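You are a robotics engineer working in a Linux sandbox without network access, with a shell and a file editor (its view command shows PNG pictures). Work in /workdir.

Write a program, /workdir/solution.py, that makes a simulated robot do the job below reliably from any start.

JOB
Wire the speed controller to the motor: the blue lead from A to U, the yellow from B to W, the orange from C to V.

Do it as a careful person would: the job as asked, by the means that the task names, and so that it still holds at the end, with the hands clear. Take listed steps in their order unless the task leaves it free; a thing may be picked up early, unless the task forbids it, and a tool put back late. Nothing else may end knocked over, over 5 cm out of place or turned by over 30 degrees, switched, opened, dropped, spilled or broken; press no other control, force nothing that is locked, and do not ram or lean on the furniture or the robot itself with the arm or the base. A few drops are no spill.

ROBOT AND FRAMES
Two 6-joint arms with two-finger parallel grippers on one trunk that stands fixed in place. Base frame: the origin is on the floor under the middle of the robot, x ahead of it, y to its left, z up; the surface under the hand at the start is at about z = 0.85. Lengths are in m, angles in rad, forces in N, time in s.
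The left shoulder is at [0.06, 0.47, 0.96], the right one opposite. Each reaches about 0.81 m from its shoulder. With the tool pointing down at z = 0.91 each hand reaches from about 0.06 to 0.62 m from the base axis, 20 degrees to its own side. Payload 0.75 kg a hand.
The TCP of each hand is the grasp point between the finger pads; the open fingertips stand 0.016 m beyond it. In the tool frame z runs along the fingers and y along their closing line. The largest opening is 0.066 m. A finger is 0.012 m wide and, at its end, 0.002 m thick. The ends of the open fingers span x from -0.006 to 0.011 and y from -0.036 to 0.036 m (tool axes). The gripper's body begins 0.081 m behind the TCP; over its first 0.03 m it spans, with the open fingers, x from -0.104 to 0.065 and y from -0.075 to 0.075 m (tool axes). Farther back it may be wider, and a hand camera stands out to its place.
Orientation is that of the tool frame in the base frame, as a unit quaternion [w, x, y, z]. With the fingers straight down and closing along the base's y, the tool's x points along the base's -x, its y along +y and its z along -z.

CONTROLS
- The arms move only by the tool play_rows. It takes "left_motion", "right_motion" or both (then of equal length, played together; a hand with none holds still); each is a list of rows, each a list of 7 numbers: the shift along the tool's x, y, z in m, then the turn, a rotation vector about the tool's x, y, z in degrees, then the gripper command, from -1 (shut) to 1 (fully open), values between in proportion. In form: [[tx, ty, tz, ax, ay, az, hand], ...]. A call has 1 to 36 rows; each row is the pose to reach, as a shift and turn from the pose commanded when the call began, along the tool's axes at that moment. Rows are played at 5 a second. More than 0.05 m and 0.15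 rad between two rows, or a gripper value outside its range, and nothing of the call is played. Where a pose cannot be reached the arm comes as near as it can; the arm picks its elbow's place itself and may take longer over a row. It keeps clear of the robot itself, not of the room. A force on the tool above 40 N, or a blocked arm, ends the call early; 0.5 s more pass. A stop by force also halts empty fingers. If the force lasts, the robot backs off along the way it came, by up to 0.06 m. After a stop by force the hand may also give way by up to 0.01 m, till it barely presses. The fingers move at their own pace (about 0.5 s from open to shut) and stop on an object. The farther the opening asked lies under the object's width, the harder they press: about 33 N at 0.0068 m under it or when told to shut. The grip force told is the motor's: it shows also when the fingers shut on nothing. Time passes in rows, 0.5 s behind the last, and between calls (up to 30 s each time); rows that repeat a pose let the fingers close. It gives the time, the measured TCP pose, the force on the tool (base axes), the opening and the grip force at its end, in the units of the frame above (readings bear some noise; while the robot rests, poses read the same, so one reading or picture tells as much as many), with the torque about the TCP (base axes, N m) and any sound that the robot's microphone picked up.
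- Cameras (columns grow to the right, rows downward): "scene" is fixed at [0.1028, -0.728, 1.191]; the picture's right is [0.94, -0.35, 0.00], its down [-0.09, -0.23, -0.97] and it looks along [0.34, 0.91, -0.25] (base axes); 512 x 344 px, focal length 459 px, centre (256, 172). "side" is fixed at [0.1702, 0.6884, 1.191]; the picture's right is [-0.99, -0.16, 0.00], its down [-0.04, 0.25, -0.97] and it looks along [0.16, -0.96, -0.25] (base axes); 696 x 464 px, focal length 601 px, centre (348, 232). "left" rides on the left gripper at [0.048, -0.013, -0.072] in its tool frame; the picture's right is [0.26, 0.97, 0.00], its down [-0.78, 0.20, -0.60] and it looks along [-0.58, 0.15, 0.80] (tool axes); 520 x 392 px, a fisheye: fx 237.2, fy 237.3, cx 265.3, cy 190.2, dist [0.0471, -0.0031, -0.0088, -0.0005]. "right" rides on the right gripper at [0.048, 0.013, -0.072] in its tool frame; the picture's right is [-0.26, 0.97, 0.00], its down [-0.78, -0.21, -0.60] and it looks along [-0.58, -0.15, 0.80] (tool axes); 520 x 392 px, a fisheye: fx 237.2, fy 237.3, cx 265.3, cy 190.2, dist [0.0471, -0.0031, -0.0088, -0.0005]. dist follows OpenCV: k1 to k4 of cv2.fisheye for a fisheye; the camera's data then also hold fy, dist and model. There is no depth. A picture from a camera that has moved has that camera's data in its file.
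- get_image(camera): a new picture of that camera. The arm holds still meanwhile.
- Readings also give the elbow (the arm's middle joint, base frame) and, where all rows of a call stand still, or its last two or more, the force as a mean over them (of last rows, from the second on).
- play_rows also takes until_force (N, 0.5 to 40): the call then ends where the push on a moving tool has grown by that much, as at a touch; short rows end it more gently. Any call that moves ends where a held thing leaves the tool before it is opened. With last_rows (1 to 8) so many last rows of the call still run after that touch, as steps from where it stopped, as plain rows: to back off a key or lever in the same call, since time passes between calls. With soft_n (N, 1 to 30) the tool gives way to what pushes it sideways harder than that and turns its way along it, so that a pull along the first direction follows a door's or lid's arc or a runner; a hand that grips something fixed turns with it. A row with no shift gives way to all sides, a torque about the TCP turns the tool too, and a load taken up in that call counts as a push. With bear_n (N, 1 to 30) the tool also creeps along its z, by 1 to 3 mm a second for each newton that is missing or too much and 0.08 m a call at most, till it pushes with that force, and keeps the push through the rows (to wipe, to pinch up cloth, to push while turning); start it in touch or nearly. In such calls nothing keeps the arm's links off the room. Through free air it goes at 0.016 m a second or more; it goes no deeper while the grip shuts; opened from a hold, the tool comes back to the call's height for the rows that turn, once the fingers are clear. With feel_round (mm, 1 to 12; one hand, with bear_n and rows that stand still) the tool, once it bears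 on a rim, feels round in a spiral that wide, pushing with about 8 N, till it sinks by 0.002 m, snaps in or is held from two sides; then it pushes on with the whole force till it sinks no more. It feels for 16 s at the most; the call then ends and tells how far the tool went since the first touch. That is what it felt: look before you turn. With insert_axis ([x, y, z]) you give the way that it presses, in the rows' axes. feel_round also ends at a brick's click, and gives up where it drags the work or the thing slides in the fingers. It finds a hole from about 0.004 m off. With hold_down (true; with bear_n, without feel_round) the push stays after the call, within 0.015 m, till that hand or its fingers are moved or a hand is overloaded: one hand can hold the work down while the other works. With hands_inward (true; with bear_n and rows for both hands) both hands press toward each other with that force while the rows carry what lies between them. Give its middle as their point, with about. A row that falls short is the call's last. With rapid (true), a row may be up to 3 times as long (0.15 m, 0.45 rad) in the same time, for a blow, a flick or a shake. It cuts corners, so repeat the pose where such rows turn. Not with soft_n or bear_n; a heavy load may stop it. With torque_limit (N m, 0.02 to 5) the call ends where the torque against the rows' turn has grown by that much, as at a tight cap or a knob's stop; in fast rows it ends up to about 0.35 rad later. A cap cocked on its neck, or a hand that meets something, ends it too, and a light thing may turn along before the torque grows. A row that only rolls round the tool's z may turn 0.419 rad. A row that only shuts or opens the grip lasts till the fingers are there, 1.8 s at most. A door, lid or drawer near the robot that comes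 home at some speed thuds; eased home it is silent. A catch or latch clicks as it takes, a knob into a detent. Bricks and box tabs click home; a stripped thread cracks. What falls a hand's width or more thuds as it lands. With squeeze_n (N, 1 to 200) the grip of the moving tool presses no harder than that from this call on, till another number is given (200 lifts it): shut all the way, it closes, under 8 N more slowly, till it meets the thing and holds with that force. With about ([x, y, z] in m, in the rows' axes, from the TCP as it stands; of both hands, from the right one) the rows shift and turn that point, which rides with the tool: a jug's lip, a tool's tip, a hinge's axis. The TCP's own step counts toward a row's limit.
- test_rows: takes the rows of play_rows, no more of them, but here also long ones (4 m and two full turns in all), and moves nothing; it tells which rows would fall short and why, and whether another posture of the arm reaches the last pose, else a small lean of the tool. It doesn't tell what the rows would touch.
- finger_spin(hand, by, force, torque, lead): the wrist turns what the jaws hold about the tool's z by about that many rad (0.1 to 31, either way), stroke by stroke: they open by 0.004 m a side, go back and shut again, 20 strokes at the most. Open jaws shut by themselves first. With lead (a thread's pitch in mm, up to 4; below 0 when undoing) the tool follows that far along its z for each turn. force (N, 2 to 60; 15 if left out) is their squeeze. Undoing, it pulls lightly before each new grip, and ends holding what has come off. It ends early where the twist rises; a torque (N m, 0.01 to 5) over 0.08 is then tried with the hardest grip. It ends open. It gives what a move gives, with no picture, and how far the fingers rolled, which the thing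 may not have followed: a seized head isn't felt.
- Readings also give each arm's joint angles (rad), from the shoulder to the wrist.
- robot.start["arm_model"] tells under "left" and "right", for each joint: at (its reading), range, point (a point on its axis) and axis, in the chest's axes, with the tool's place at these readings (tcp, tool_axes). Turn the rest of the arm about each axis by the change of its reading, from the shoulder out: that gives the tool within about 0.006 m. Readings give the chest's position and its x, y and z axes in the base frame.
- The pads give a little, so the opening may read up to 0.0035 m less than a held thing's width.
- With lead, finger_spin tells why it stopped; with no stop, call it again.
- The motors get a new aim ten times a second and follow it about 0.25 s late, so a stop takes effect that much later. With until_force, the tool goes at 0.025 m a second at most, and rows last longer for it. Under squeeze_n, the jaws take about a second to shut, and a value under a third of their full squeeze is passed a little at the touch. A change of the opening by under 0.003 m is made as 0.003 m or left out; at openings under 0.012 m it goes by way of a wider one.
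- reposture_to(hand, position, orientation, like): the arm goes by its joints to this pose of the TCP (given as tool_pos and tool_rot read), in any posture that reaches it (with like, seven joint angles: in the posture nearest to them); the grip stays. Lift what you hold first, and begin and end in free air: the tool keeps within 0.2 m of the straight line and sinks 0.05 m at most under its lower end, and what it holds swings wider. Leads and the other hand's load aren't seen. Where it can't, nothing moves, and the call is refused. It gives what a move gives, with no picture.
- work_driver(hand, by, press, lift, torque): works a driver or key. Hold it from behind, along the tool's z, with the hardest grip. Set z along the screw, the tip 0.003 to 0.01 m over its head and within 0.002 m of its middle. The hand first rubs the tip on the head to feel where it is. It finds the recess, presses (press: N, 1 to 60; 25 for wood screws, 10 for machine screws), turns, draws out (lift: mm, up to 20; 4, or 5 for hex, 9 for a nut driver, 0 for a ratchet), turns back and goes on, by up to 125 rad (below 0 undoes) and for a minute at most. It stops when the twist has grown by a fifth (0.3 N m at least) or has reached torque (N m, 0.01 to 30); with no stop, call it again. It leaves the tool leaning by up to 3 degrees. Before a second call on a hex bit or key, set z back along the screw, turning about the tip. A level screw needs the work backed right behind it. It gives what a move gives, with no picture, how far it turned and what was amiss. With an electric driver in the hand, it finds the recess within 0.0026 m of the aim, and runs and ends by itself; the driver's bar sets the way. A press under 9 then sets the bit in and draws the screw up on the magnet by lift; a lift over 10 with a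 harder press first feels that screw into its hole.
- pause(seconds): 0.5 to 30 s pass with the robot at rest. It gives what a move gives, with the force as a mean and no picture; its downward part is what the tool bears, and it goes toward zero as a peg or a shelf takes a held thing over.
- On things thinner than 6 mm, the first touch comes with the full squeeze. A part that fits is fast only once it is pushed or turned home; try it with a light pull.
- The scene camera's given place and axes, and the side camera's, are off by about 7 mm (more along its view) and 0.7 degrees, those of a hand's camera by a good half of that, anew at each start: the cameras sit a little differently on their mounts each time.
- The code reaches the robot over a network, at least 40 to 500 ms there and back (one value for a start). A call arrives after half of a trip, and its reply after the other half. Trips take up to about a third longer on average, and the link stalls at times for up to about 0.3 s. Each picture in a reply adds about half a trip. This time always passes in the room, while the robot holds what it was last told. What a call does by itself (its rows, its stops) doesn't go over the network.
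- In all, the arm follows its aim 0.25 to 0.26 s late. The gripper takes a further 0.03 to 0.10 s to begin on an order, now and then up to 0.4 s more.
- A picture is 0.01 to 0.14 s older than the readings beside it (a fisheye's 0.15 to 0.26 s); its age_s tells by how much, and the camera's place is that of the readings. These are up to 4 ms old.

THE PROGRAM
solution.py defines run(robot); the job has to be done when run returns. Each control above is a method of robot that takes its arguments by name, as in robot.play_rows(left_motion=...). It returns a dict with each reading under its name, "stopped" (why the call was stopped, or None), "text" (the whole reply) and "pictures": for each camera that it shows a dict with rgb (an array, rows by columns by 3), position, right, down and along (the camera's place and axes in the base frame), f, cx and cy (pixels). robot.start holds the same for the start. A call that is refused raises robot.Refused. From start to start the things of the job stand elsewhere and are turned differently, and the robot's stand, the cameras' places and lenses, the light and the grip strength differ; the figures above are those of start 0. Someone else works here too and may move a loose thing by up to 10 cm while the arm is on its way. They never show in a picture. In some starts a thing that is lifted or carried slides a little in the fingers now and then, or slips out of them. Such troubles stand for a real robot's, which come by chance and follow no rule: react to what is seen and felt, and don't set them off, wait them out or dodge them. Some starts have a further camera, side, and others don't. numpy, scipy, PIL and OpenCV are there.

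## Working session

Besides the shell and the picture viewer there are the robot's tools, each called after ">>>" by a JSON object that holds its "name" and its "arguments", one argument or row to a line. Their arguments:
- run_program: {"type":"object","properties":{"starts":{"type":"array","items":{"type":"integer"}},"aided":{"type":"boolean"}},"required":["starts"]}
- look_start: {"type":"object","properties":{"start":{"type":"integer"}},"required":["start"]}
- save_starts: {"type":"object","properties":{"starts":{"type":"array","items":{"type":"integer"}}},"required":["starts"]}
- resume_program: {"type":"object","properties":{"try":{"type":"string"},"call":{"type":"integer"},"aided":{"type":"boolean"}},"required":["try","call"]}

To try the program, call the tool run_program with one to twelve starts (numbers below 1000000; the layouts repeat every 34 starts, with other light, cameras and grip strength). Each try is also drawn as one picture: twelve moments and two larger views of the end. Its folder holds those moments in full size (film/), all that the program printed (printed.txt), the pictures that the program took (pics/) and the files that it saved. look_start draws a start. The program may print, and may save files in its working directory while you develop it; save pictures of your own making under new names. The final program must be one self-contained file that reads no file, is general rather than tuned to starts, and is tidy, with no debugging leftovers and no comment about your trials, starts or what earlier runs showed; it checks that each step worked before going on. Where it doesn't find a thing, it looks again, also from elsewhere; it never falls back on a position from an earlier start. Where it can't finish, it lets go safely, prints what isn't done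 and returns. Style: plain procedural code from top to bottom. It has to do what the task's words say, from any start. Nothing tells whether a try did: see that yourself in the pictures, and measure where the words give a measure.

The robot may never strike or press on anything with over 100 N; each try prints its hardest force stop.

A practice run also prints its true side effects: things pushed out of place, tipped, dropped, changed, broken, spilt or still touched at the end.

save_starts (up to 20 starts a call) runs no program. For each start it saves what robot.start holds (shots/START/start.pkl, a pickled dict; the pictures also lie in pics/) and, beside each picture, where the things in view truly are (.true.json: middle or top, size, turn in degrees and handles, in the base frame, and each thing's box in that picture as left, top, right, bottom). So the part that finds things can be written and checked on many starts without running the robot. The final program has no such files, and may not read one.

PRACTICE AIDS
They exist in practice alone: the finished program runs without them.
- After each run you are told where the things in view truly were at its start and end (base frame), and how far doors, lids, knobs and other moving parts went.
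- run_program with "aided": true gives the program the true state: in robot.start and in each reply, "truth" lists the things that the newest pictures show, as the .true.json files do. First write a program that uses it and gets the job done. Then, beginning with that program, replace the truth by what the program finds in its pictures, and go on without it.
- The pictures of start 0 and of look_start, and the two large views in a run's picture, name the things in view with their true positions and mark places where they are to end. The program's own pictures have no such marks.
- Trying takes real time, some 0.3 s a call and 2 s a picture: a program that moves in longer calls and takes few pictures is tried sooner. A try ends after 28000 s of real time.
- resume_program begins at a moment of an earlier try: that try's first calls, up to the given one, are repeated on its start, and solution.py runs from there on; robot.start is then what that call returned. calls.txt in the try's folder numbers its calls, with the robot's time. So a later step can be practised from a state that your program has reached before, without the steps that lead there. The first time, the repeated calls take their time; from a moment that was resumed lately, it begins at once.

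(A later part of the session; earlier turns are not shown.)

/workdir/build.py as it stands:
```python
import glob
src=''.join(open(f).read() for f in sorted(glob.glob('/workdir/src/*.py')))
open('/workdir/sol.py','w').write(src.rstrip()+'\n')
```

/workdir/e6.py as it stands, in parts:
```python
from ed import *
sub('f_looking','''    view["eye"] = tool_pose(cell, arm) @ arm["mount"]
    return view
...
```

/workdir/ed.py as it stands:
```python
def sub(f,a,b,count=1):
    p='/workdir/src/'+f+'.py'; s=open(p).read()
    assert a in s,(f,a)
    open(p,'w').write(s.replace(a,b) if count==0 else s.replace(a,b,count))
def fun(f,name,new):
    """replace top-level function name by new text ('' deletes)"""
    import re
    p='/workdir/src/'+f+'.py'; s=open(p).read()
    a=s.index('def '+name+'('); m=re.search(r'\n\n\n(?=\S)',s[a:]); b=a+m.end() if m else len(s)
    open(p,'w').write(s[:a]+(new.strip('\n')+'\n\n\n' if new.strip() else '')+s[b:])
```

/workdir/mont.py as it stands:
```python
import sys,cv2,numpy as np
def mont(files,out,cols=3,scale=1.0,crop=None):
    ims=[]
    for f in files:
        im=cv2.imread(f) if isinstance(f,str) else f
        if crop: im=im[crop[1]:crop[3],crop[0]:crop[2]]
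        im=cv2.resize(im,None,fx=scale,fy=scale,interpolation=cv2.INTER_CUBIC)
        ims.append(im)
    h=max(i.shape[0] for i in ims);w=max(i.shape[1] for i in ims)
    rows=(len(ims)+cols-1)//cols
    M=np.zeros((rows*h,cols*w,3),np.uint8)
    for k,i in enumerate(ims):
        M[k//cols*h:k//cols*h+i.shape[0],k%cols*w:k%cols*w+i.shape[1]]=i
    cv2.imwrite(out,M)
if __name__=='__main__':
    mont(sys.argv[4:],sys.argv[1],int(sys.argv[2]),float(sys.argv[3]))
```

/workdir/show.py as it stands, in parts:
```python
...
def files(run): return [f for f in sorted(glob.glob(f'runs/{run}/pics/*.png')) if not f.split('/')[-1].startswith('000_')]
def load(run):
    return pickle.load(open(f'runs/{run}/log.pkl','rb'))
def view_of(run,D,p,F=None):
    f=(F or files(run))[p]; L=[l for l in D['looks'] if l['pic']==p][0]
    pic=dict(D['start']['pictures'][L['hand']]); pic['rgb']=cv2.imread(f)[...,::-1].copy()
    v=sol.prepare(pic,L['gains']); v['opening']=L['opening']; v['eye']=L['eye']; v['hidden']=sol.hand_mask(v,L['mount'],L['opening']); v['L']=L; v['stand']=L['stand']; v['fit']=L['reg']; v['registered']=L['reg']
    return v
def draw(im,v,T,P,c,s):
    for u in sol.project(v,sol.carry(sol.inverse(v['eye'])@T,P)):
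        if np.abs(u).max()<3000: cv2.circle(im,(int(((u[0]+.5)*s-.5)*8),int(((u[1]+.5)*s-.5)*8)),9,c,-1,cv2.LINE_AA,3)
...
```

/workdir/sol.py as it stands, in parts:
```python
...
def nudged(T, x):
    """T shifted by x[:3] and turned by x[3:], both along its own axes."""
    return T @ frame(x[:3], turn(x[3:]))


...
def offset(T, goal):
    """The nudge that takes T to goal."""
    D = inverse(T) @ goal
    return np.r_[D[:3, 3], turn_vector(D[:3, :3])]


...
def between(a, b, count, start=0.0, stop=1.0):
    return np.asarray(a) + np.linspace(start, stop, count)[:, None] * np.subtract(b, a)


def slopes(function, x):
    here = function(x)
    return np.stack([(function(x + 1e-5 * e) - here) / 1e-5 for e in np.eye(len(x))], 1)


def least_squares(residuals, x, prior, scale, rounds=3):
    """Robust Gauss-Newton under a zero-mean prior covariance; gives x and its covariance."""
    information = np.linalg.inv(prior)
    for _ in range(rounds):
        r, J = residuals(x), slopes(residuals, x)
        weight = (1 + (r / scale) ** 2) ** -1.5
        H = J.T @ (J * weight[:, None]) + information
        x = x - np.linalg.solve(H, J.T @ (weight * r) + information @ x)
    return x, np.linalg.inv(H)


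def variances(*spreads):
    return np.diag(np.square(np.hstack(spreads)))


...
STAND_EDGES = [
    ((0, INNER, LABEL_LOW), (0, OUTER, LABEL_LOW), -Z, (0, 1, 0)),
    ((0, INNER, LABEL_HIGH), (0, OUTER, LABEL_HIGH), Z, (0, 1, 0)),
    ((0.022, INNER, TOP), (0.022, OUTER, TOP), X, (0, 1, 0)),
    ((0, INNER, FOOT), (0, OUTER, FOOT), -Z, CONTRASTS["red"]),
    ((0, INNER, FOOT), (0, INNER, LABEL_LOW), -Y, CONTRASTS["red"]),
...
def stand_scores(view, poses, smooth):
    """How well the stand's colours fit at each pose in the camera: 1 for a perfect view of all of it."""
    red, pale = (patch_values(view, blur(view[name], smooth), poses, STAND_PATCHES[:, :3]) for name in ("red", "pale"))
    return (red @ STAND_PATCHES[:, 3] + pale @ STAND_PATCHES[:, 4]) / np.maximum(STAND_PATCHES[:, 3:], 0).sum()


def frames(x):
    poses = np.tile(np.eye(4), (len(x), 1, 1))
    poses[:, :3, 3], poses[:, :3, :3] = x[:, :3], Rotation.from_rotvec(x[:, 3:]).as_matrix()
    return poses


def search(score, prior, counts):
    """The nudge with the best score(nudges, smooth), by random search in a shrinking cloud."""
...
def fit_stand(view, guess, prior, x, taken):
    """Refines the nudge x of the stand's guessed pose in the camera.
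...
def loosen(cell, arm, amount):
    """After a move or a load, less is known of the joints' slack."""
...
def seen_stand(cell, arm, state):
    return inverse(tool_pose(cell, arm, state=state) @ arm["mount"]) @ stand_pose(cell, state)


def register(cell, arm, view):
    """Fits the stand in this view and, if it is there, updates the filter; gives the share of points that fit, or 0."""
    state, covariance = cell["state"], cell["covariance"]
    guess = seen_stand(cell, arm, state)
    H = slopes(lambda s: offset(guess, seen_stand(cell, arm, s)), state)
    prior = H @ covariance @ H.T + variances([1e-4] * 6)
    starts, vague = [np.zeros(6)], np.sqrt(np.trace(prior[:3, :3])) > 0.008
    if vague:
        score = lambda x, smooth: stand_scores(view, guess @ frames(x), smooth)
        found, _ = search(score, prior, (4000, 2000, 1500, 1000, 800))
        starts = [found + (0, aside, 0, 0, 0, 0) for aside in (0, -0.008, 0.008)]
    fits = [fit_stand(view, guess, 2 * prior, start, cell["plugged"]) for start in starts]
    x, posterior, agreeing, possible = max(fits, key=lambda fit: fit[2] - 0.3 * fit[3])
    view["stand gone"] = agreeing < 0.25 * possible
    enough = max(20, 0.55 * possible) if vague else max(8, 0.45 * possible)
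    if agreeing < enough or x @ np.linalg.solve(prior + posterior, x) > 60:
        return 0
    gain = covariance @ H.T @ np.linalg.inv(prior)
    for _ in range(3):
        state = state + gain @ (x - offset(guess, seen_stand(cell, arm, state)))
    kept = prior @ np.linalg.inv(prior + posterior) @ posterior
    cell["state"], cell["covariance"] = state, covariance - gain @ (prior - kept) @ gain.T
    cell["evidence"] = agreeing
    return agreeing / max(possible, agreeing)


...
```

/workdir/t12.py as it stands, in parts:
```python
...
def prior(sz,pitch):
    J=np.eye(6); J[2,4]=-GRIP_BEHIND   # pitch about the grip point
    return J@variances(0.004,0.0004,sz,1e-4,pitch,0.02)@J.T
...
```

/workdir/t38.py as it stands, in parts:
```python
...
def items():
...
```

View /workdir/v/a.png

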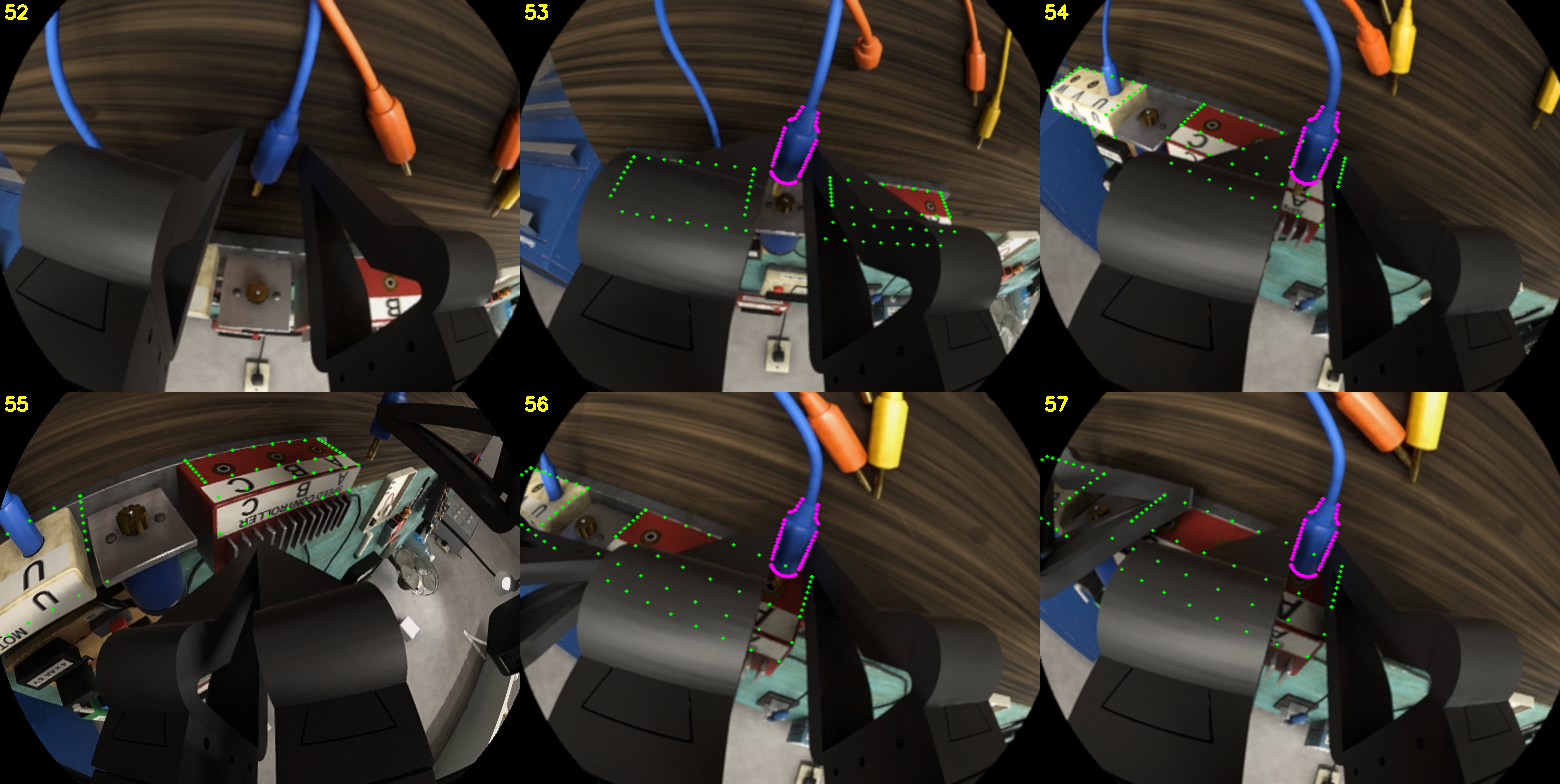

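```bash
cd /workdir && cat > t74.py <<'EOF'
import sys,glob,re,collections,numpy as np,show,sol
from sol import *
by=collections.defaultdict(list); bad=[]; P=[]
for pre in sys.argv[1:]:
  for d in sorted(glob.glob('runs/'+pre+'*')):
    D=show.load(d[5:])
    for L in D['looks']:
        if L['possible'] and L['possible']>=30:
            by[L['by']].append(L['share'])
            if L['share']<0.68 and L['by'] in ('press_stand','insert','shove','look_from'): bad.append(f"{d[6:8]}/{d[14:]} p{L['pic']} {L['by'][:5]} {L['share']:.2f}/{L['possible']}")
    for m in re.finditer(r'insert (.) \S+ \((\S+),.*\n(?:.*unreg.*\n)?.*press (\w+) \[(.*)\] \[(.*)\]',open(d+'/trace.txt').read()):
        t=np.array(m[5].split(),float); P.append((np.hypot(t[0]-11,t[1]-1000*float(m[2])),t[2],float(m[4].split()[2]),d[5:],m[1]))
for k,v in by.items(): print(k,len(v),np.round(np.percentile(v,[1,3,10,25,50]),2))
print(bad); P.sort(reverse=True); print(len(P),[(round(p[0],1),*p[1:]) for p in P[:8]])
EOF
python3 t74.py 027 028 029; cat replay.py | head -50; sed -n '/^def fit_stand/,/^$/p;/^def search(/,/^$/p' sol.py
```

```text
look_from 697 [0.07 0.08 0.22 0.75 0.94]
straddle 537 [0.71 0.79 0.84 0.89 0.97]
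insert 143 [0.22 0.29 0.56 0.68 0.74]
press_stand 142 [0.1  0.31 0.65 0.8  0.9 ]
enter 325 [0.62 0.66 0.71 0.76 0.83]
push_home 131 [0.63 0.65 0.7  0.73 0.82]
pick 164 [0.75 0.79 0.84 0.89 0.95]
shove 14 [0.78 0.8  0.83 0.85 0.87]
seat 2 [0.77 0.77 0.77 0.78 0.8 ]
['27/2017 p68 look_ 0.28/145', '27/2017 p75 inser 0.31/52', '27/2017 p85 look_ 0.26/145', '27/2017 p92 inser 0.19/59', '27/2017 p93 press 0.54/39', '27/2017 p101 look_ 0.27/145', '27/2017 p112 look_ 0.23/145', '27/36 p33 inser 0.32/92', '27/36 p59 inser 0.35/68', '27/36 p65 look_ 0.13/141', '27/36 p73 look_ 0.08/53', '27/36 p79 look_ 0.08/129', '27/36 p93 look_ 0.06/142', '27/36 p104 look_ 0.07/99', '27/36 p111 inser 0.57/130', '27/36 p116 look_ 0.09/58', '27/50 p33 inser 0.59/93', '27/50 p51 look_ 0.53/64', '27/50 p59 look_ 0.52/60', '27/50 p66 look_ 0.48/60', '27/50 p80 look_ 0.52/60', '27/50 p90 look_ 0.47/60', '27/50 p104 inser 0.62/77', '27/50 p109 look_ 0.48/63', '27/50 p121 look_ 0.04/95', '27/7001 p66 look_ 0.22/99', '27/7001 p78 look_ 0.29/101', '27/7001 p89 look_ 0.39/74', '27/7001 p90 look_ 0.27/115', '27/7001 p94 look_ 0.18/73', '27/7001 p95 look_ 0.27/145', '27/7001 p101 inser 0.48/125', '27/7001 p102 press 0.00/30', '27/7001 p106 look_ 0.41/74', '27/7001 p107 look_ 0.28/109', '27/76 p56 look_ 0.09/109', '27/76 p68 look_ 0.07/126', '27/76 p74 look_ 0.07/108', '27/76 p81 inser 0.65/123', '27/76 p82 press 0.51/43', '27/76 p94 look_ 0.07/123', '27/76 p103 look_ 0.08/145', '27/76 p108 look_ 0.08/145', '27/76 p114 look_ 0.08/145', '27/8012 p47 look_ 0.23/132', '27/8012 p48 look_ 0.17/145', '27/8012 p55 look_ 0.28/145', '27/8012 p68 look_ 0.23/145', '27/8012 p73 look_ 0.20/145', '27/8012 p80 look_ 0.12/144', '27/8012 p86 look_ 0.24/145', '27/8012 p91 look_ 0.20/145', '27/8012 p95 look_ 0.15/145', '27/8012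 p107 look_ 0.19/144', '27/8012 p111 look_ 0.13/145', '27/8012 p113 look_ 0.30/144', '27/8012 p117 look_ 0.14/138', '27/8012 p119 look_ 0.21/144', '27/9020 p51 press 0.39/77', '27/9020 p66 look_ 0.24/145', '27/9020 p73 look_ 0.29/112', '27/9020 p74 look_ 0.23/145', '27/9020 p87 look_ 0.22/145', '27/9020 p94 inser 0.61/118', '27/9020 p99 look_ 0.25/145', '27/9020 p100 look_ 0.25/111', '27/93 p44 look_ 0.07/143', '27/93 p51 press 0.65/107', '27/93 p56 look_ 0.08/138', '27/93 p67 look_ 0.08/145', '27/93 p74 look_ 0.10/145', '27/93 p76 look_ 0.08/145', '27/93 p78 look_ 0.35/136', '27/93 p79 look_ 0.13/141', '27/93 p84 look_ 0.08/145', '27/93 p92 press 0.56/57', '27/93 p96 look_ 0.07/144', '27/93 p103 inser 0.27/102', '27/93 p108 look_ 0.09/145', '28/110 p72 look_ 0.07/136', '28/110 p115 look_ 0.10/103', '28/110 p123 inser 0.66/117', '28/110 p128 look_ 0.09/139', '28/124 p39 look_ 0.23/118', '28/124 p66 inser 0.68/74', '28/124 p67 press 0.48/33', '28/124 p72 look_ 0.67/89', '28/124 p80 press 0.33/30', '28/124 p84 look_ 0.22/153', '28/124 p85 look_ 0.54/83', '28/124 p94 look_ 0.26/145', '28/124 p107 look_ 0.29/112', '28/124 p114 inser 0.48/125', '28/124 p115 press 0.62/40', '28/124 p120 look_ 0.28/127', '28/127 p69 look_ 0.11/96', '28/127 p83 look_ 0.09/116', '28/127 p94 look_ 0.10/100', '28/127 p97 look_ 0.08/145', '28/127 p104 look_ 0.12/94', '28/127 p110 look_ 0.14/77', '28/127 p111 look_ 0.27/114', '28/127 p128 look_ 0.12/80', '28/127 p137 inser 0.61/118', '28/127 p144 look_ 0.14/77', '28/144 p44 look_ 0.50/52', '28/144 p73 look_ 0.10/91', '28/144 p81 inser 0.29/51', '28/144 p86 look_ 0.12/74', '28/144 p91 look_ 0.13/86', '28/144 p99 look_ 0.12/85', '28/144 p112 look_ 0.10/91', '28/144 p125 look_ 0.10/98', '28/49 p35 inser 0.42/107', '28/49 p85 inser 0.66/94', '28/49 p99 look_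 0.48/66', '28/49 p117 look_ 0.43/68', '28/49 p125 look_ 0.48/63', '28/49 p133 inser 0.66/116', '28/49 p139 look_ 0.52/63', '28/56 p53 inser 0.44/72', '28/56 p65 look_ 0.26/111', '28/56 p73 inser 0.66/73', '28/56 p82 look_ 0.27/83', '28/56 p92 look_ 0.65/107', '28/56 p105 look_ 0.28/120', '28/56 p106 look_ 0.44/96', '28/56 p113 inser 0.56/126', '28/56 p118 look_ 0.24/125', '28/56 p119 look_ 0.25/111', '28/84 p34 inser 0.59/114', '28/84 p121 inser 0.61/114', '28/90 p55 look_ 0.25/145', '28/90 p64 inser 0.06/119', '28/90 p69 look_ 0.21/145', '28/90 p74 look_ 0.17/141', '28/90 p78 look_ 0.23/145', '28/90 p83 look_ 0.25/145', '28/90 p96 look_ 0.24/145', '28/90 p104 inser 0.27/98', '28/90 p105 press 0.00/30', '28/90 p109 look_ 0.23/145', '29/117 p108 inser 0.67/91', '29/117 p121 look_ 0.41/81', '29/161 p55 press 0.49/114', '29/161 p107 look_ 0.16/124', '29/161 p128 look_ 0.17/123', '29/161 p140 look_ 0.21/127', '29/161 p153 look_ 0.15/123', '29/195 p90 look_ 0.06/139', '29/195 p98 look_ 0.07/126', '29/195 p110 look_ 0.09/108', '29/195 p117 inser 0.66/118', '29/195 p124 look_ 0.06/139', '29/229 p53 press 0.25/111', '29/229 p72 inser 0.61/75', '29/229 p82 look_ 0.07/140', '29/229 p95 look_ 0.06/144', '29/229 p103 look_ 0.07/141', '29/229 p119 look_ 0.08/132', '29/229 p127 inser 0.66/120', '29/229 p132 look_ 0.08/121', '29/35 p54 inser 0.56/68', '29/35 p91 inser 0.64/64', '29/35 p96 look_ 0.11/82', '29/40 p35 inser 0.30/88', '29/40 p36 press 0.29/52', '29/40 p55 press 0.31/78', '29/40 p72 look_ 0.67/109', '29/40 p79 inser 0.67/86', '29/40 p84 look_ 0.07/111', '29/40 p92 inser 0.54/125', '29/40 p97 look_ 0.48/65', '29/41 p73 look_ 0.23/145', '29/41 p80 inser 0.64/64', '29/41 p85 look_ 0.26/145', '29/41 p98 look_ 0.20/145', '29/81 p55 press 0.61/83', '29/81 p99 inser 0.58/77', '29/81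 p100 press 0.66/53', '29/81 p103 look_ 0.25/145']
141 [(np.float64(22.1), np.float64(59.8), 25.0, '029_start161', 'A'), (np.float64(5.6), np.float64(57.0), 22.2, '029_start161', 'V'), (np.float64(5.0), np.float64(58.6), 21.3, '029_start161', 'C'), (np.float64(4.7), np.float64(62.3), 24.1, '027_start93', 'C'), (np.float64(4.2), np.float64(62.3), 28.6, '027_start2017', 'B'), (np.float64(4.0), np.float64(61.5), 26.9, '029_start117', 'V'), (np.float64(3.6), np.float64(58.9), 17.9, '028_start127', 'C'), (np.float64(3.6), np.float64(58.2), 25.7, '028_start49', 'A')]
"""replay.py MODULE_PATH TAG RUNS...: filter-only replay on the logged pictures"""
import sys,glob,copy,pickle,importlib.util,numpy as np,cv2
spec=importlib.util.spec_from_file_location('S',sys.argv[1]); S=importlib.util.module_from_spec(spec); spec.loader.exec_module(S)
import show
from sol import frame,turn,carry,inverse,SOCKETS,X,Y,Z,PIN
def true_tip(L,col,pose):
    st=[t for t in L['truth'] or [] if t['name']=='motor test stand']; ts=[t for t in L['truth'] or [] if t['name']==col+' plug']
    if not st or not ts: return None
    st=st[0]; t=min(ts,key=lambda t:np.linalg.norm(np.array(t['centre'])-pose[:3,3]))
    if np.linalg.norm(np.array(t['centre'])-pose[:3,3])>0.04: return None
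    T=frame(np.array(st['centre'])*[1,1,0]+[0,0,0.85],turn(np.radians(st['yaw']+90)*Z))@frame(-0.032*X)
    ax=turn(np.radians(t['yaw']+90)*Z)@turn(-np.radians(t['tilt']-90)*Y)@X
    return carry(inverse(T),np.array(t['centre'])+0.0243*ax)
class Cam:
    def get_image(s,camera): return {'pictures':{camera:s.pic}}
OUT=[]
for d in sorted(sum([glob.glob('runs/'+p+'*') for p in sys.argv[3:]],[])):
    run=d[5:]; D=show.load(run); F=show.files(run); k0,_,_,cell=D['cells'][0]; cell=copy.deepcopy(cell); cell['robot']=cam=Cam()
    looks={l['call']:l for l in D['looks']}; arms={a['hand']:a for a in cell['arms']}; last=''; pushed=False
    for i in range(k0,len(D['calls'])):
        n,k,r=D['calls'][i]
        if n!='get_image':
            h='left' if 'left_motion' in k else 'right'
            if last in('enter','push_home','press_stand') and np.linalg.norm(r[h+'_force'])>7: S.loosen(cell,arms[h],0.15)
            S.take_reading(cell,r); continue
        L=looks.get(i+1)
        if L is None: continue
        arm=arms[L['hand']]; cell['plugged']=L['plugged']
        if last=='press_stand': S.unsettle_stand(cell,0.0005,0.004)
        if L['by']=='look_from' and last!='look_from':
            S.unsettle_stand(cell,0.001,0.005)
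            if pushed: S.unsettle_stand(cell,0.002,0.015); pushed=False
        pushed|=L['by']=='enter'; last=L['by']
        cam.pic=dict(D['start']['pictures'][L['hand']],rgb=cv2.imread(F[L['pic']])[...,::-1].copy()); before=cell['state'][:3].copy()
        v=S.look(cell,arm,wary=L['by']=='insert' or L['by']=='look_from' and False)
        o=dict(run=run,pic=L['pic'],by=L['by'],hand=L['hand'],fit=v['fit'],n=cell['evidence'] if v['fit'] else 0,jump=cell['state'][:3]-before,eye=v['eye'],stand=v['stand'],gone=v.get('stand gone'))
        if L['by']=='enter' and L['fits']:
            col,pose,_=L['fits'][0]; t=true_tip(L,col,pose)
            if t is not None: o['err']=carry(inverse(v['stand'])@v['eye']@inverse(L['eye'])@pose,PIN*X)-t
        OUT.append(o)
pickle.dump(OUT,open(f'/tmp/replay_{sys.argv[2]}.pkl','wb'))
def search(score, prior, counts):
    """The nudge with the best score(nudges, smooth), by random search in a shrinking cloud."""
    random, root = np.random.default_rng(0), np.linalg.cholesky(prior)
    seeds = np.zeros((1, 6))
    for count, size, smooth in zip(counts, (1.3, 0.4, 0.25, 0.12, 0.06), (3, 2.5, 2, 1.5, 1)):
        z = np.vstack([seeds, seeds[random.integers(len(seeds), size=count)] + size * random.normal(size=(count, 6))])
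        scores = score(z @ root.T, smooth)
        order = np.argsort(0.004 * (z ** 2).sum(1) - scores)
        seeds = z[order[:15]]
    return root @ seeds[0], scores[order[0]]

def fit_stand(view, guess, prior, x, taken):
    """Refines the nudge x of the stand's guessed pose in the camera.
```

```bash
cd /workdir && sed -n '/^def fit_stand/,/^def plug_outline/p' sol.py | head -40; cat > t75.py <<'EOF'
"""poor press looks: does a wide search find better?"""
import sys,glob,copy,numpy as np,cv2,show,sol
from sol import *
from mont import mont
np.set_printoptions(precision=1,suppress=True,linewidth=200)
ims=[]
for pre in sys.argv[1:]:
  for d in sorted(glob.glob('runs/'+pre+'*')):
    run=d[5:]; D=show.load(run); F=show.files(run)
    for i,L in enumerate(D['looks']):
        if L['by'] not in('look_from',) and L['possible']>=45 and (L['reg']<0.66 if L['by']=='press_stand' else L['reg']<0.55):
            cell=copy.deepcopy(D['cells'][0][3]); P=D['looks'][i-1]; cell['state'],cell['covariance'],cell['plugged']=P['state'].copy(),P['cov'].copy(),L['plugged']
            arm=[a for a in cell['arms'] if a['hand']==L['hand']][0]; arm['q']=L['q']; loosen(cell,arm,1.0)
            v=show.view_of(run,D,L['pic'],F); state=cell['state']
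            guess=seen_stand(cell,arm,state); H=slopes(lambda s: offset(guess,seen_stand(cell,arm,s)),state); prior=H@cell['covariance']@H.T+variances([1e-4]*6)
            f0=fit_stand(v,guess,2*prior,np.zeros(6),cell['plugged'])
            found,_=search(lambda x,sm: stand_scores(v,guess@frames(x),sm),2*prior,(4000,2000,1500,1000,800))
            f1=fit_stand(v,guess,2*prior,found,cell['plugged'])
            print(run,L['pic'],L['by'],'%.2f'%L['reg'],'sd %.1f'%(1000*np.sqrt(np.trace(prior[:3,:3]))),f0[2:],f1[2:],f1[0]*1000,'chi %.0f'%(f1[0]@np.linalg.solve(prior+f1[1],f1[0])))
            im=cv2.imread(F[L['pic']])
            for T,c in ((guess,(0,0,255)),(nudged(guess,f1[0]),(0,255,0))):
                for a_,b_,_,_ in STAND_EDGES: show.draw(im,dict(v,eye=np.eye(4)),T,between(a_,b_,8),c,1)
            cv2.putText(im,f"{run} {L['pic']}",(4,18),0,0.6,(0,255,255),2); ims.append(im[:290])
mont(ims[:12],'v/a.png',3)
EOF
python3 t75.py 027 028 029
```

```text
def fit_stand(view, guess, prior, x, taken):
    """Refines the nudge x of the stand's guessed pose in the camera.

    Gives it with its covariance, the number of points that agree and the number that might have."""
    for reach in (7, 4, 2.5, 2):
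        rows, possible = match_stand(view, nudged(guess, x), reach, taken)
        residuals = lambda x: misfit(view, nudged(guess, x), rows) / 0.7
        x, covariance = least_squares(residuals, x, prior, reach / 1.4)
    return x, covariance, (np.abs(residuals(x)) < 1.5).sum(), possible


# ------------------------------------------------------------------ plugs
# A plug's frame: origin in the middle of the shoulder that meets the socket, x along the pin.

PIN, BODY, RADIUS = 0.015, 0.0242, 0.00625
CONE, CONE_WIDE, CONE_NARROW = 0.0093, 0.0045, 0.0027


def plug_outline(eye):
027_start9020 51 press_stand 0.00 sd 6.0 (np.int64(30), np.int64(77)) (np.int64(16), np.int64(83)) [ -5.2  -9.9 -11.1 -46.2   5.6 -24.1] chi 38
027_start93 51 press_stand 0.65 sd 6.9 (np.int64(70), np.int64(107)) (np.int64(94), np.int64(106)) [  5.   -1.3   1.5   4.5 -21.4  -2.7] chi 3
027_start93 92 press_stand 0.56 sd 6.5 (np.int64(32), np.int64(57)) (np.int64(44), np.int64(54)) [  4.    1.8   2.6   3.4 -19.4   4.3] chi 3
029_start161 55 press_stand 0.49 sd 5.8 (np.int64(56), np.int64(114)) (np.int64(111), np.int64(109)) [ 4.6 -1.5  0.8 -6.3 -6.8 -4.7] chi 4
029_start161 57 enter 0.00 sd 5.0 (np.int64(21), np.int64(48)) (np.int64(22), np.int64(48)) [ 1.2 -0.1  2.9 -2.8  1.1  1.7] chi 2
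029_start161 58 push_home 0.00 sd 5.2 (np.int64(5), np.int64(82)) (np.int64(27), np.int64(53)) [  1.   -4.1  18.3 -10.2 -31.6 -35.9] chi 86
029_start229 53 press_stand 0.00 sd 5.9 (np.int64(28), np.int64(111)) (np.int64(113), np.int64(114)) [  7.3   0.2   2.3  -5.7 -25.3   1.5] chi 6
029_start40 36 press_stand 0.00 sd 7.0 (np.int64(15), np.int64(52)) (np.int64(10), np.int64(36)) [ 19.7   1.   -3.4   9.3 -65.9  -2.8] chi 22
029_start40 55 press_stand 0.00 sd 6.7 (np.int64(24), np.int64(78)) (np.int64(11), np.int64(82)) [ -8.1 -14.2  -7.6 -47.2   0.5  29.3] chi 24
029_start81 55 press_stand 0.61 sd 6.0 (np.int64(51), np.int64(83)) (np.int64(51), np.int64(83)) [ 0.4 -0.2 -1.3 -0.   4.9  6. ] chi 1
```

View /workdir/v/a.png

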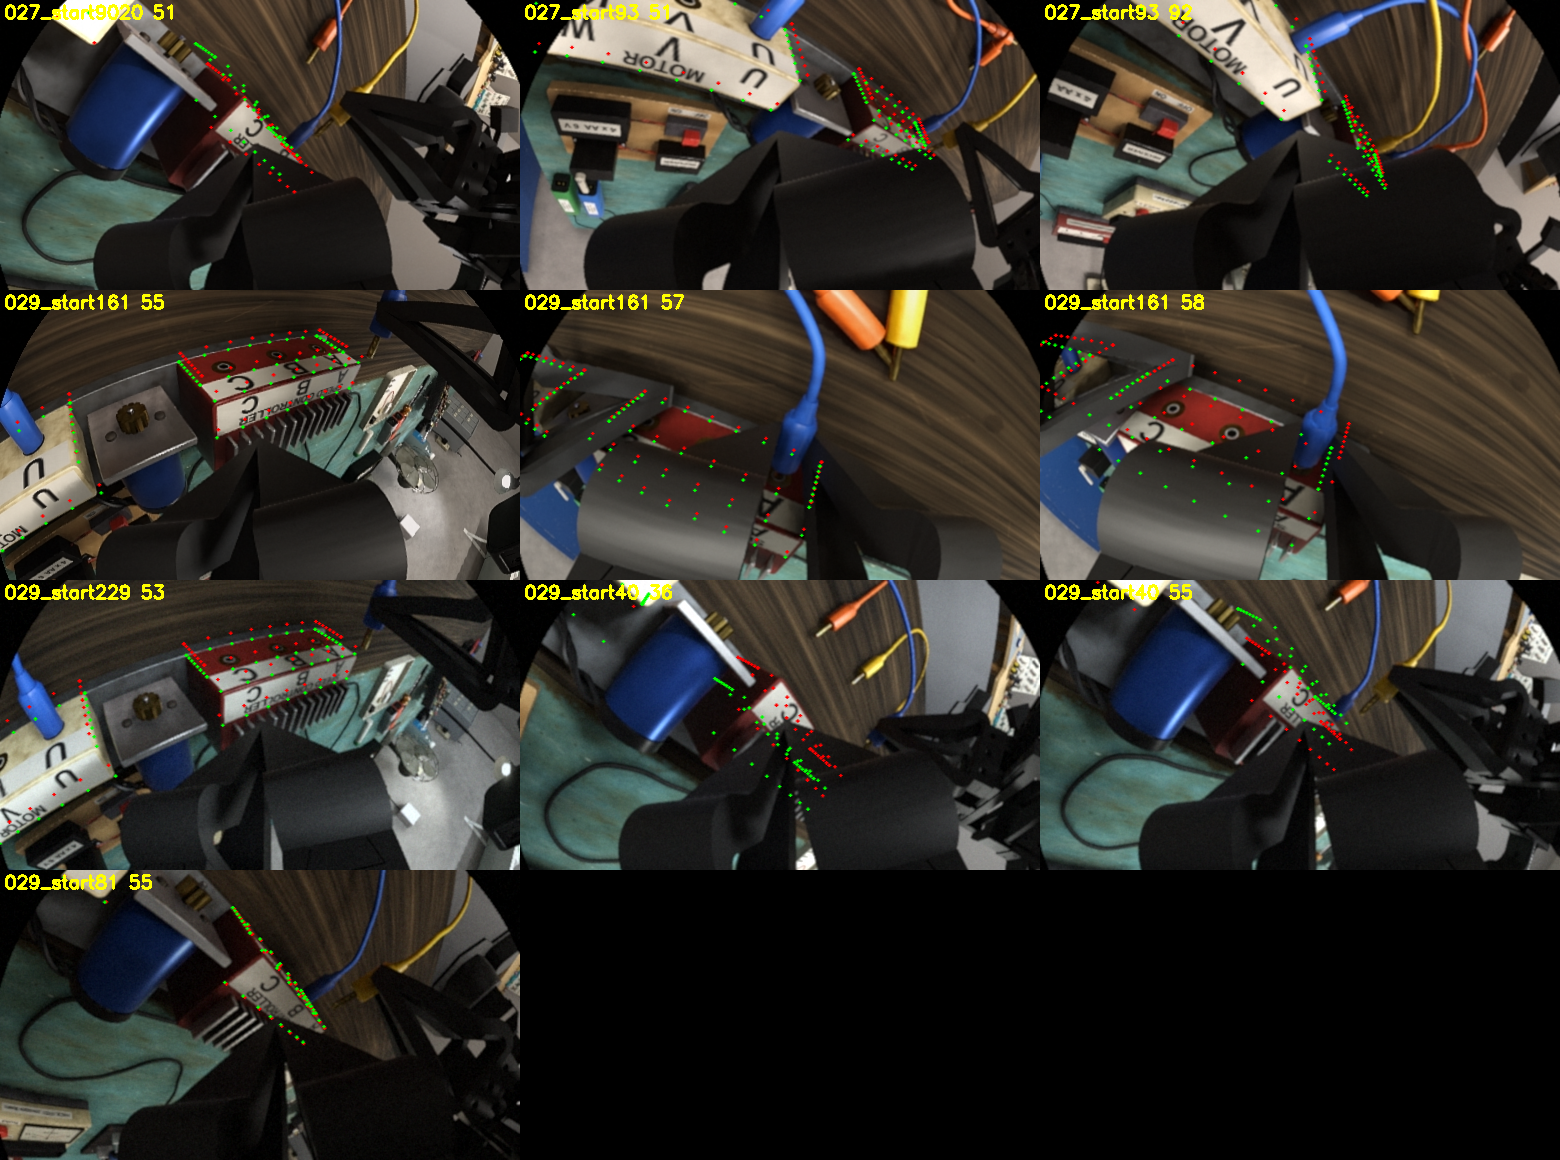

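```bash
cd /workdir && cp sol.py /tmp/sol_old.py && cat > /tmp/e.py <<'EOF'
from ed import *
sub('f_looking','''    starts, vague = [np.zeros(6)], np.sqrt(np.trace(prior[:3, :3])) > 0.008
    if vague:
        score = lambda x, smooth: stand_scores(view, guess @ frames(x), smooth)
        found, _ = search(score, prior, (4000, 2000, 1500, 1000, 800))
        starts = [found + (0, aside, 0, 0, 0, 0) for aside in (0, -0.008, 0.008)]
    fits = [fit_stand(view, guess, 2 * prior, start, cell["plugged"]) for start in starts]
    x, posterior, agreeing, possible = max(fits, key=lambda fit: fit[2] - 0.3 * fit[3])
''','''    fit_from, merit = lambda x: fit_stand(view, guess, 2 * prior, x, cell["plugged"]), lambda fit: fit[2] - 0.3 * fit[3]
    best, vague = fit_from(np.zeros(6)), np.sqrt(np.trace(prior[:3, :3])) > 0.008
    if vague or best[2] < 0.7 * best[3]:
        score = lambda x, smooth: stand_scores(view, guess @ frames(x), smooth)
        found, _ = search(score, 2 * prior if not vague else prior, (4000, 2000, 1500, 1000, 800))
        wider = max((fit_from(found + (0, aside, 0, 0, 0, 0)) for aside in (0, -0.008, 0.008)), key=merit)
        if vague or merit(wider) > merit(best) + 8 and wider[2] > 0.7 * wider[3]:
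            best = wider
    x, posterior, agreeing, possible = best
''')
sub('f_looking','2 * prior if not vague else prior','prior')
EOF
PYTHONPATH=. python3 /tmp/e.py; python3 build.py; cat rsum.py | head -30; (python3 replay.py /tmp/sol_old.py old 027 029 & python3 replay.py sol.py new 027 029; wait) 2>&1 | tail
```

```text
import sys,pickle,glob,numpy as np
np.set_printoptions(precision=2,suppress=True,linewidth=200)
for tag in sys.argv[1:]:
    O=sum([pickle.load(open(f,'rb')) for f in glob.glob(f'/tmp/replay_{tag}*.pkl')],[]); print('==',tag,len(O))
    print(*['%s unreg %d/%d n%d p5 %.2f;'%(b,sum(o['fit']==0 for o in S),len(S),np.median([o['n'] for o in S]),np.percentile([o['fit'] for o in S],5)) for b in ('look_from','straddle','pick','insert','press_stand','enter') for S in [[o for o in O if o['by']==b]]])
    for h in ('left','right'):
        E=np.array([o['err'] for o in O if 'err' in o and o['hand']==h])*1000
        print(h,len(E),'mean',E.mean(0),'sd',E.std(0),'|yz|>3:',(np.abs(E[:,1:]).max(1)>3).sum(),'>4.5:',(np.abs(E[:,1:]).max(1)>4.5).sum())
    print(' big',*[f"{o['run'][:3]}_{o['run'][9:]}:{o['pic']}" for o in O if 'err' in o and np.abs(o['err'][1:]).max()>0.004])
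    print(' jumps',*[f"{o['run'][:3]}_{o['run'][9:]}:{o['pic']}{o['by'][:3]}" for o in O if o['by']!='look_from' and (np.abs(o['jump'][:2]).max()>0.005 or abs(o['jump'][2])>0.02)])
    print(' insert unreg',*[f"{o['run'][:3]}_{o['run'][9:]}:{o['pic']}" for o in O if o['by']=='insert' and not o['fit'] or o['by']=='look_from' and o['fit']<0.68],'gone',*[f"{o['run'][:3]}_{o['run'][9:]}:{o['pic']}" for o in O if o['by']=='enter' and o['gone']])
Still running in the background as job /tmp/bash_jobs.1000/776f520de4a5 (pid 12445).
```

```bash
cd /workdir && cat /tmp/bash_jobs.1000/776f520de4a5/stdout | tail -30; cat /tmp/bash_jobs.1000/776f520de4a5/stderr | tail; ls -la /tmp/replay_*.pkl; python3 rsum.py old new
```

```text
import sys,pickle,glob,numpy as np
np.set_printoptions(precision=2,suppress=True,linewidth=200)
for tag in sys.argv[1:]:
    O=sum([pickle.load(open(f,'rb')) for f in glob.glob(f'/tmp/replay_{tag}*.pkl')],[]); print('==',tag,len(O))
    print(*['%s unreg %d/%d n%d p5 %.2f;'%(b,sum(o['fit']==0 for o in S),len(S),np.median([o['n'] for o in S]),np.percentile([o['fit'] for o in S],5)) for b in ('look_from','straddle','pick','insert','press_stand','enter') for S in [[o for o in O if o['by']==b]]])
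    for h in ('left','right'):
        E=np.array([o['err'] for o in O if 'err' in o and o['hand']==h])*1000
        print(h,len(E),'mean',E.mean(0),'sd',E.std(0),'|yz|>3:',(np.abs(E[:,1:]).max(1)>3).sum(),'>4.5:',(np.abs(E[:,1:]).max(1)>4.5).sum())
    print(' big',*[f"{o['run'][:3]}_{o['run'][9:]}:{o['pic']}" for o in O if 'err' in o and np.abs(o['err'][1:]).max()>0.004])
    print(' jumps',*[f"{o['run'][:3]}_{o['run'][9:]}:{o['pic']}{o['by'][:3]}" for o in O if o['by']!='look_from' and (np.abs(o['jump'][:2]).max()>0.005 or abs(o['jump'][2])>0.02)])
    print(' insert unreg',*[f"{o['run'][:3]}_{o['run'][9:]}:{o['pic']}" for o in O if o['by']=='insert' and not o['fit'] or o['by']=='look_from' and o['fit']<0.68],'gone',*[f"{o['run'][:3]}_{o['run'][9:]}:{o['pic']}" for o in O if o['by']=='enter' and o['gone']])
-rw-r--r-- 1 agent agent 769866 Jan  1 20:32 /tmp/replay_A.pkl
-rw-r--r-- 1 agent agent 744134 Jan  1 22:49 /tmp/replay_new.pkl
-rw-r--r-- 1 agent agent 743658 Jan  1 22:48 /tmp/replay_old.pkl
== old 1597
look_from unreg 18/375 n81 p5 0.63; straddle unreg 118/584 n30 p5 0.00; pick unreg 6/134 n44 p5 0.66; insert unreg 0/94 n80 p5 0.68; press_stand unreg 10/99 n61 p5 0.00; enter unreg 1/214 n50 p5 0.68;
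left 106 mean [0.44 0.32 0.57] sd [6.77 0.61 0.6 ] |yz|>3: 0 >4.5: 0
right 108 mean [ 2.43  0.3  -0.63] sd [8.89 0.95 0.8 ] |yz|>3: 0 >4.5: 0
 big
 jumps 027_2017:23pre 027_36:22pre 027_50:22pre 027_7001:9str 027_76:21pre 027_8012:21pre 027_8012:102ins 027_9020:21pre 029_40:24pre 029_81:23pre
 insert unreg 027_76:102 027_76:103 027_76:106 027_76:109 027_76:112 027_8012:80 027_8012:81 027_8012:83 027_8012:84 027_8012:85 027_8012:86 027_8012:91 027_8012:92 027_8012:93 027_8012:94 027_8012:95 027_8012:96 029_161:61 029_161:66 029_161:71 029_161:78 gone
== new 1597
look_from unreg 14/375 n83 p5 0.73; straddle unreg 118/584 n30 p5 0.00; pick unreg 6/134 n44 p5 0.66; insert unreg 0/94 n80 p5 0.68; press_stand unreg 7/99 n63 p5 0.00; enter unreg 1/214 n50 p5 0.68;
left 106 mean [0.43 0.32 0.58] sd [6.78 0.61 0.6 ] |yz|>3: 0 >4.5: 0
right 108 mean [ 2.44  0.3  -0.63] sd [8.9  0.95 0.8 ] |yz|>3: 0 >4.5: 0
 big
 jumps 027_2017:23pre 027_36:22pre 027_50:22pre 027_7001:9str 027_76:21pre 027_8012:21pre 027_8012:102ins 027_9020:21pre 029_40:24pre 029_81:23pre
 insert unreg 027_76:102 027_76:103 027_76:106 027_76:112 027_8012:80 027_8012:81 027_8012:83 027_8012:84 027_8012:85 027_8012:86 027_8012:91 027_8012:92 027_8012:93 027_8012:94 027_8012:95 027_8012:96 gone
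```

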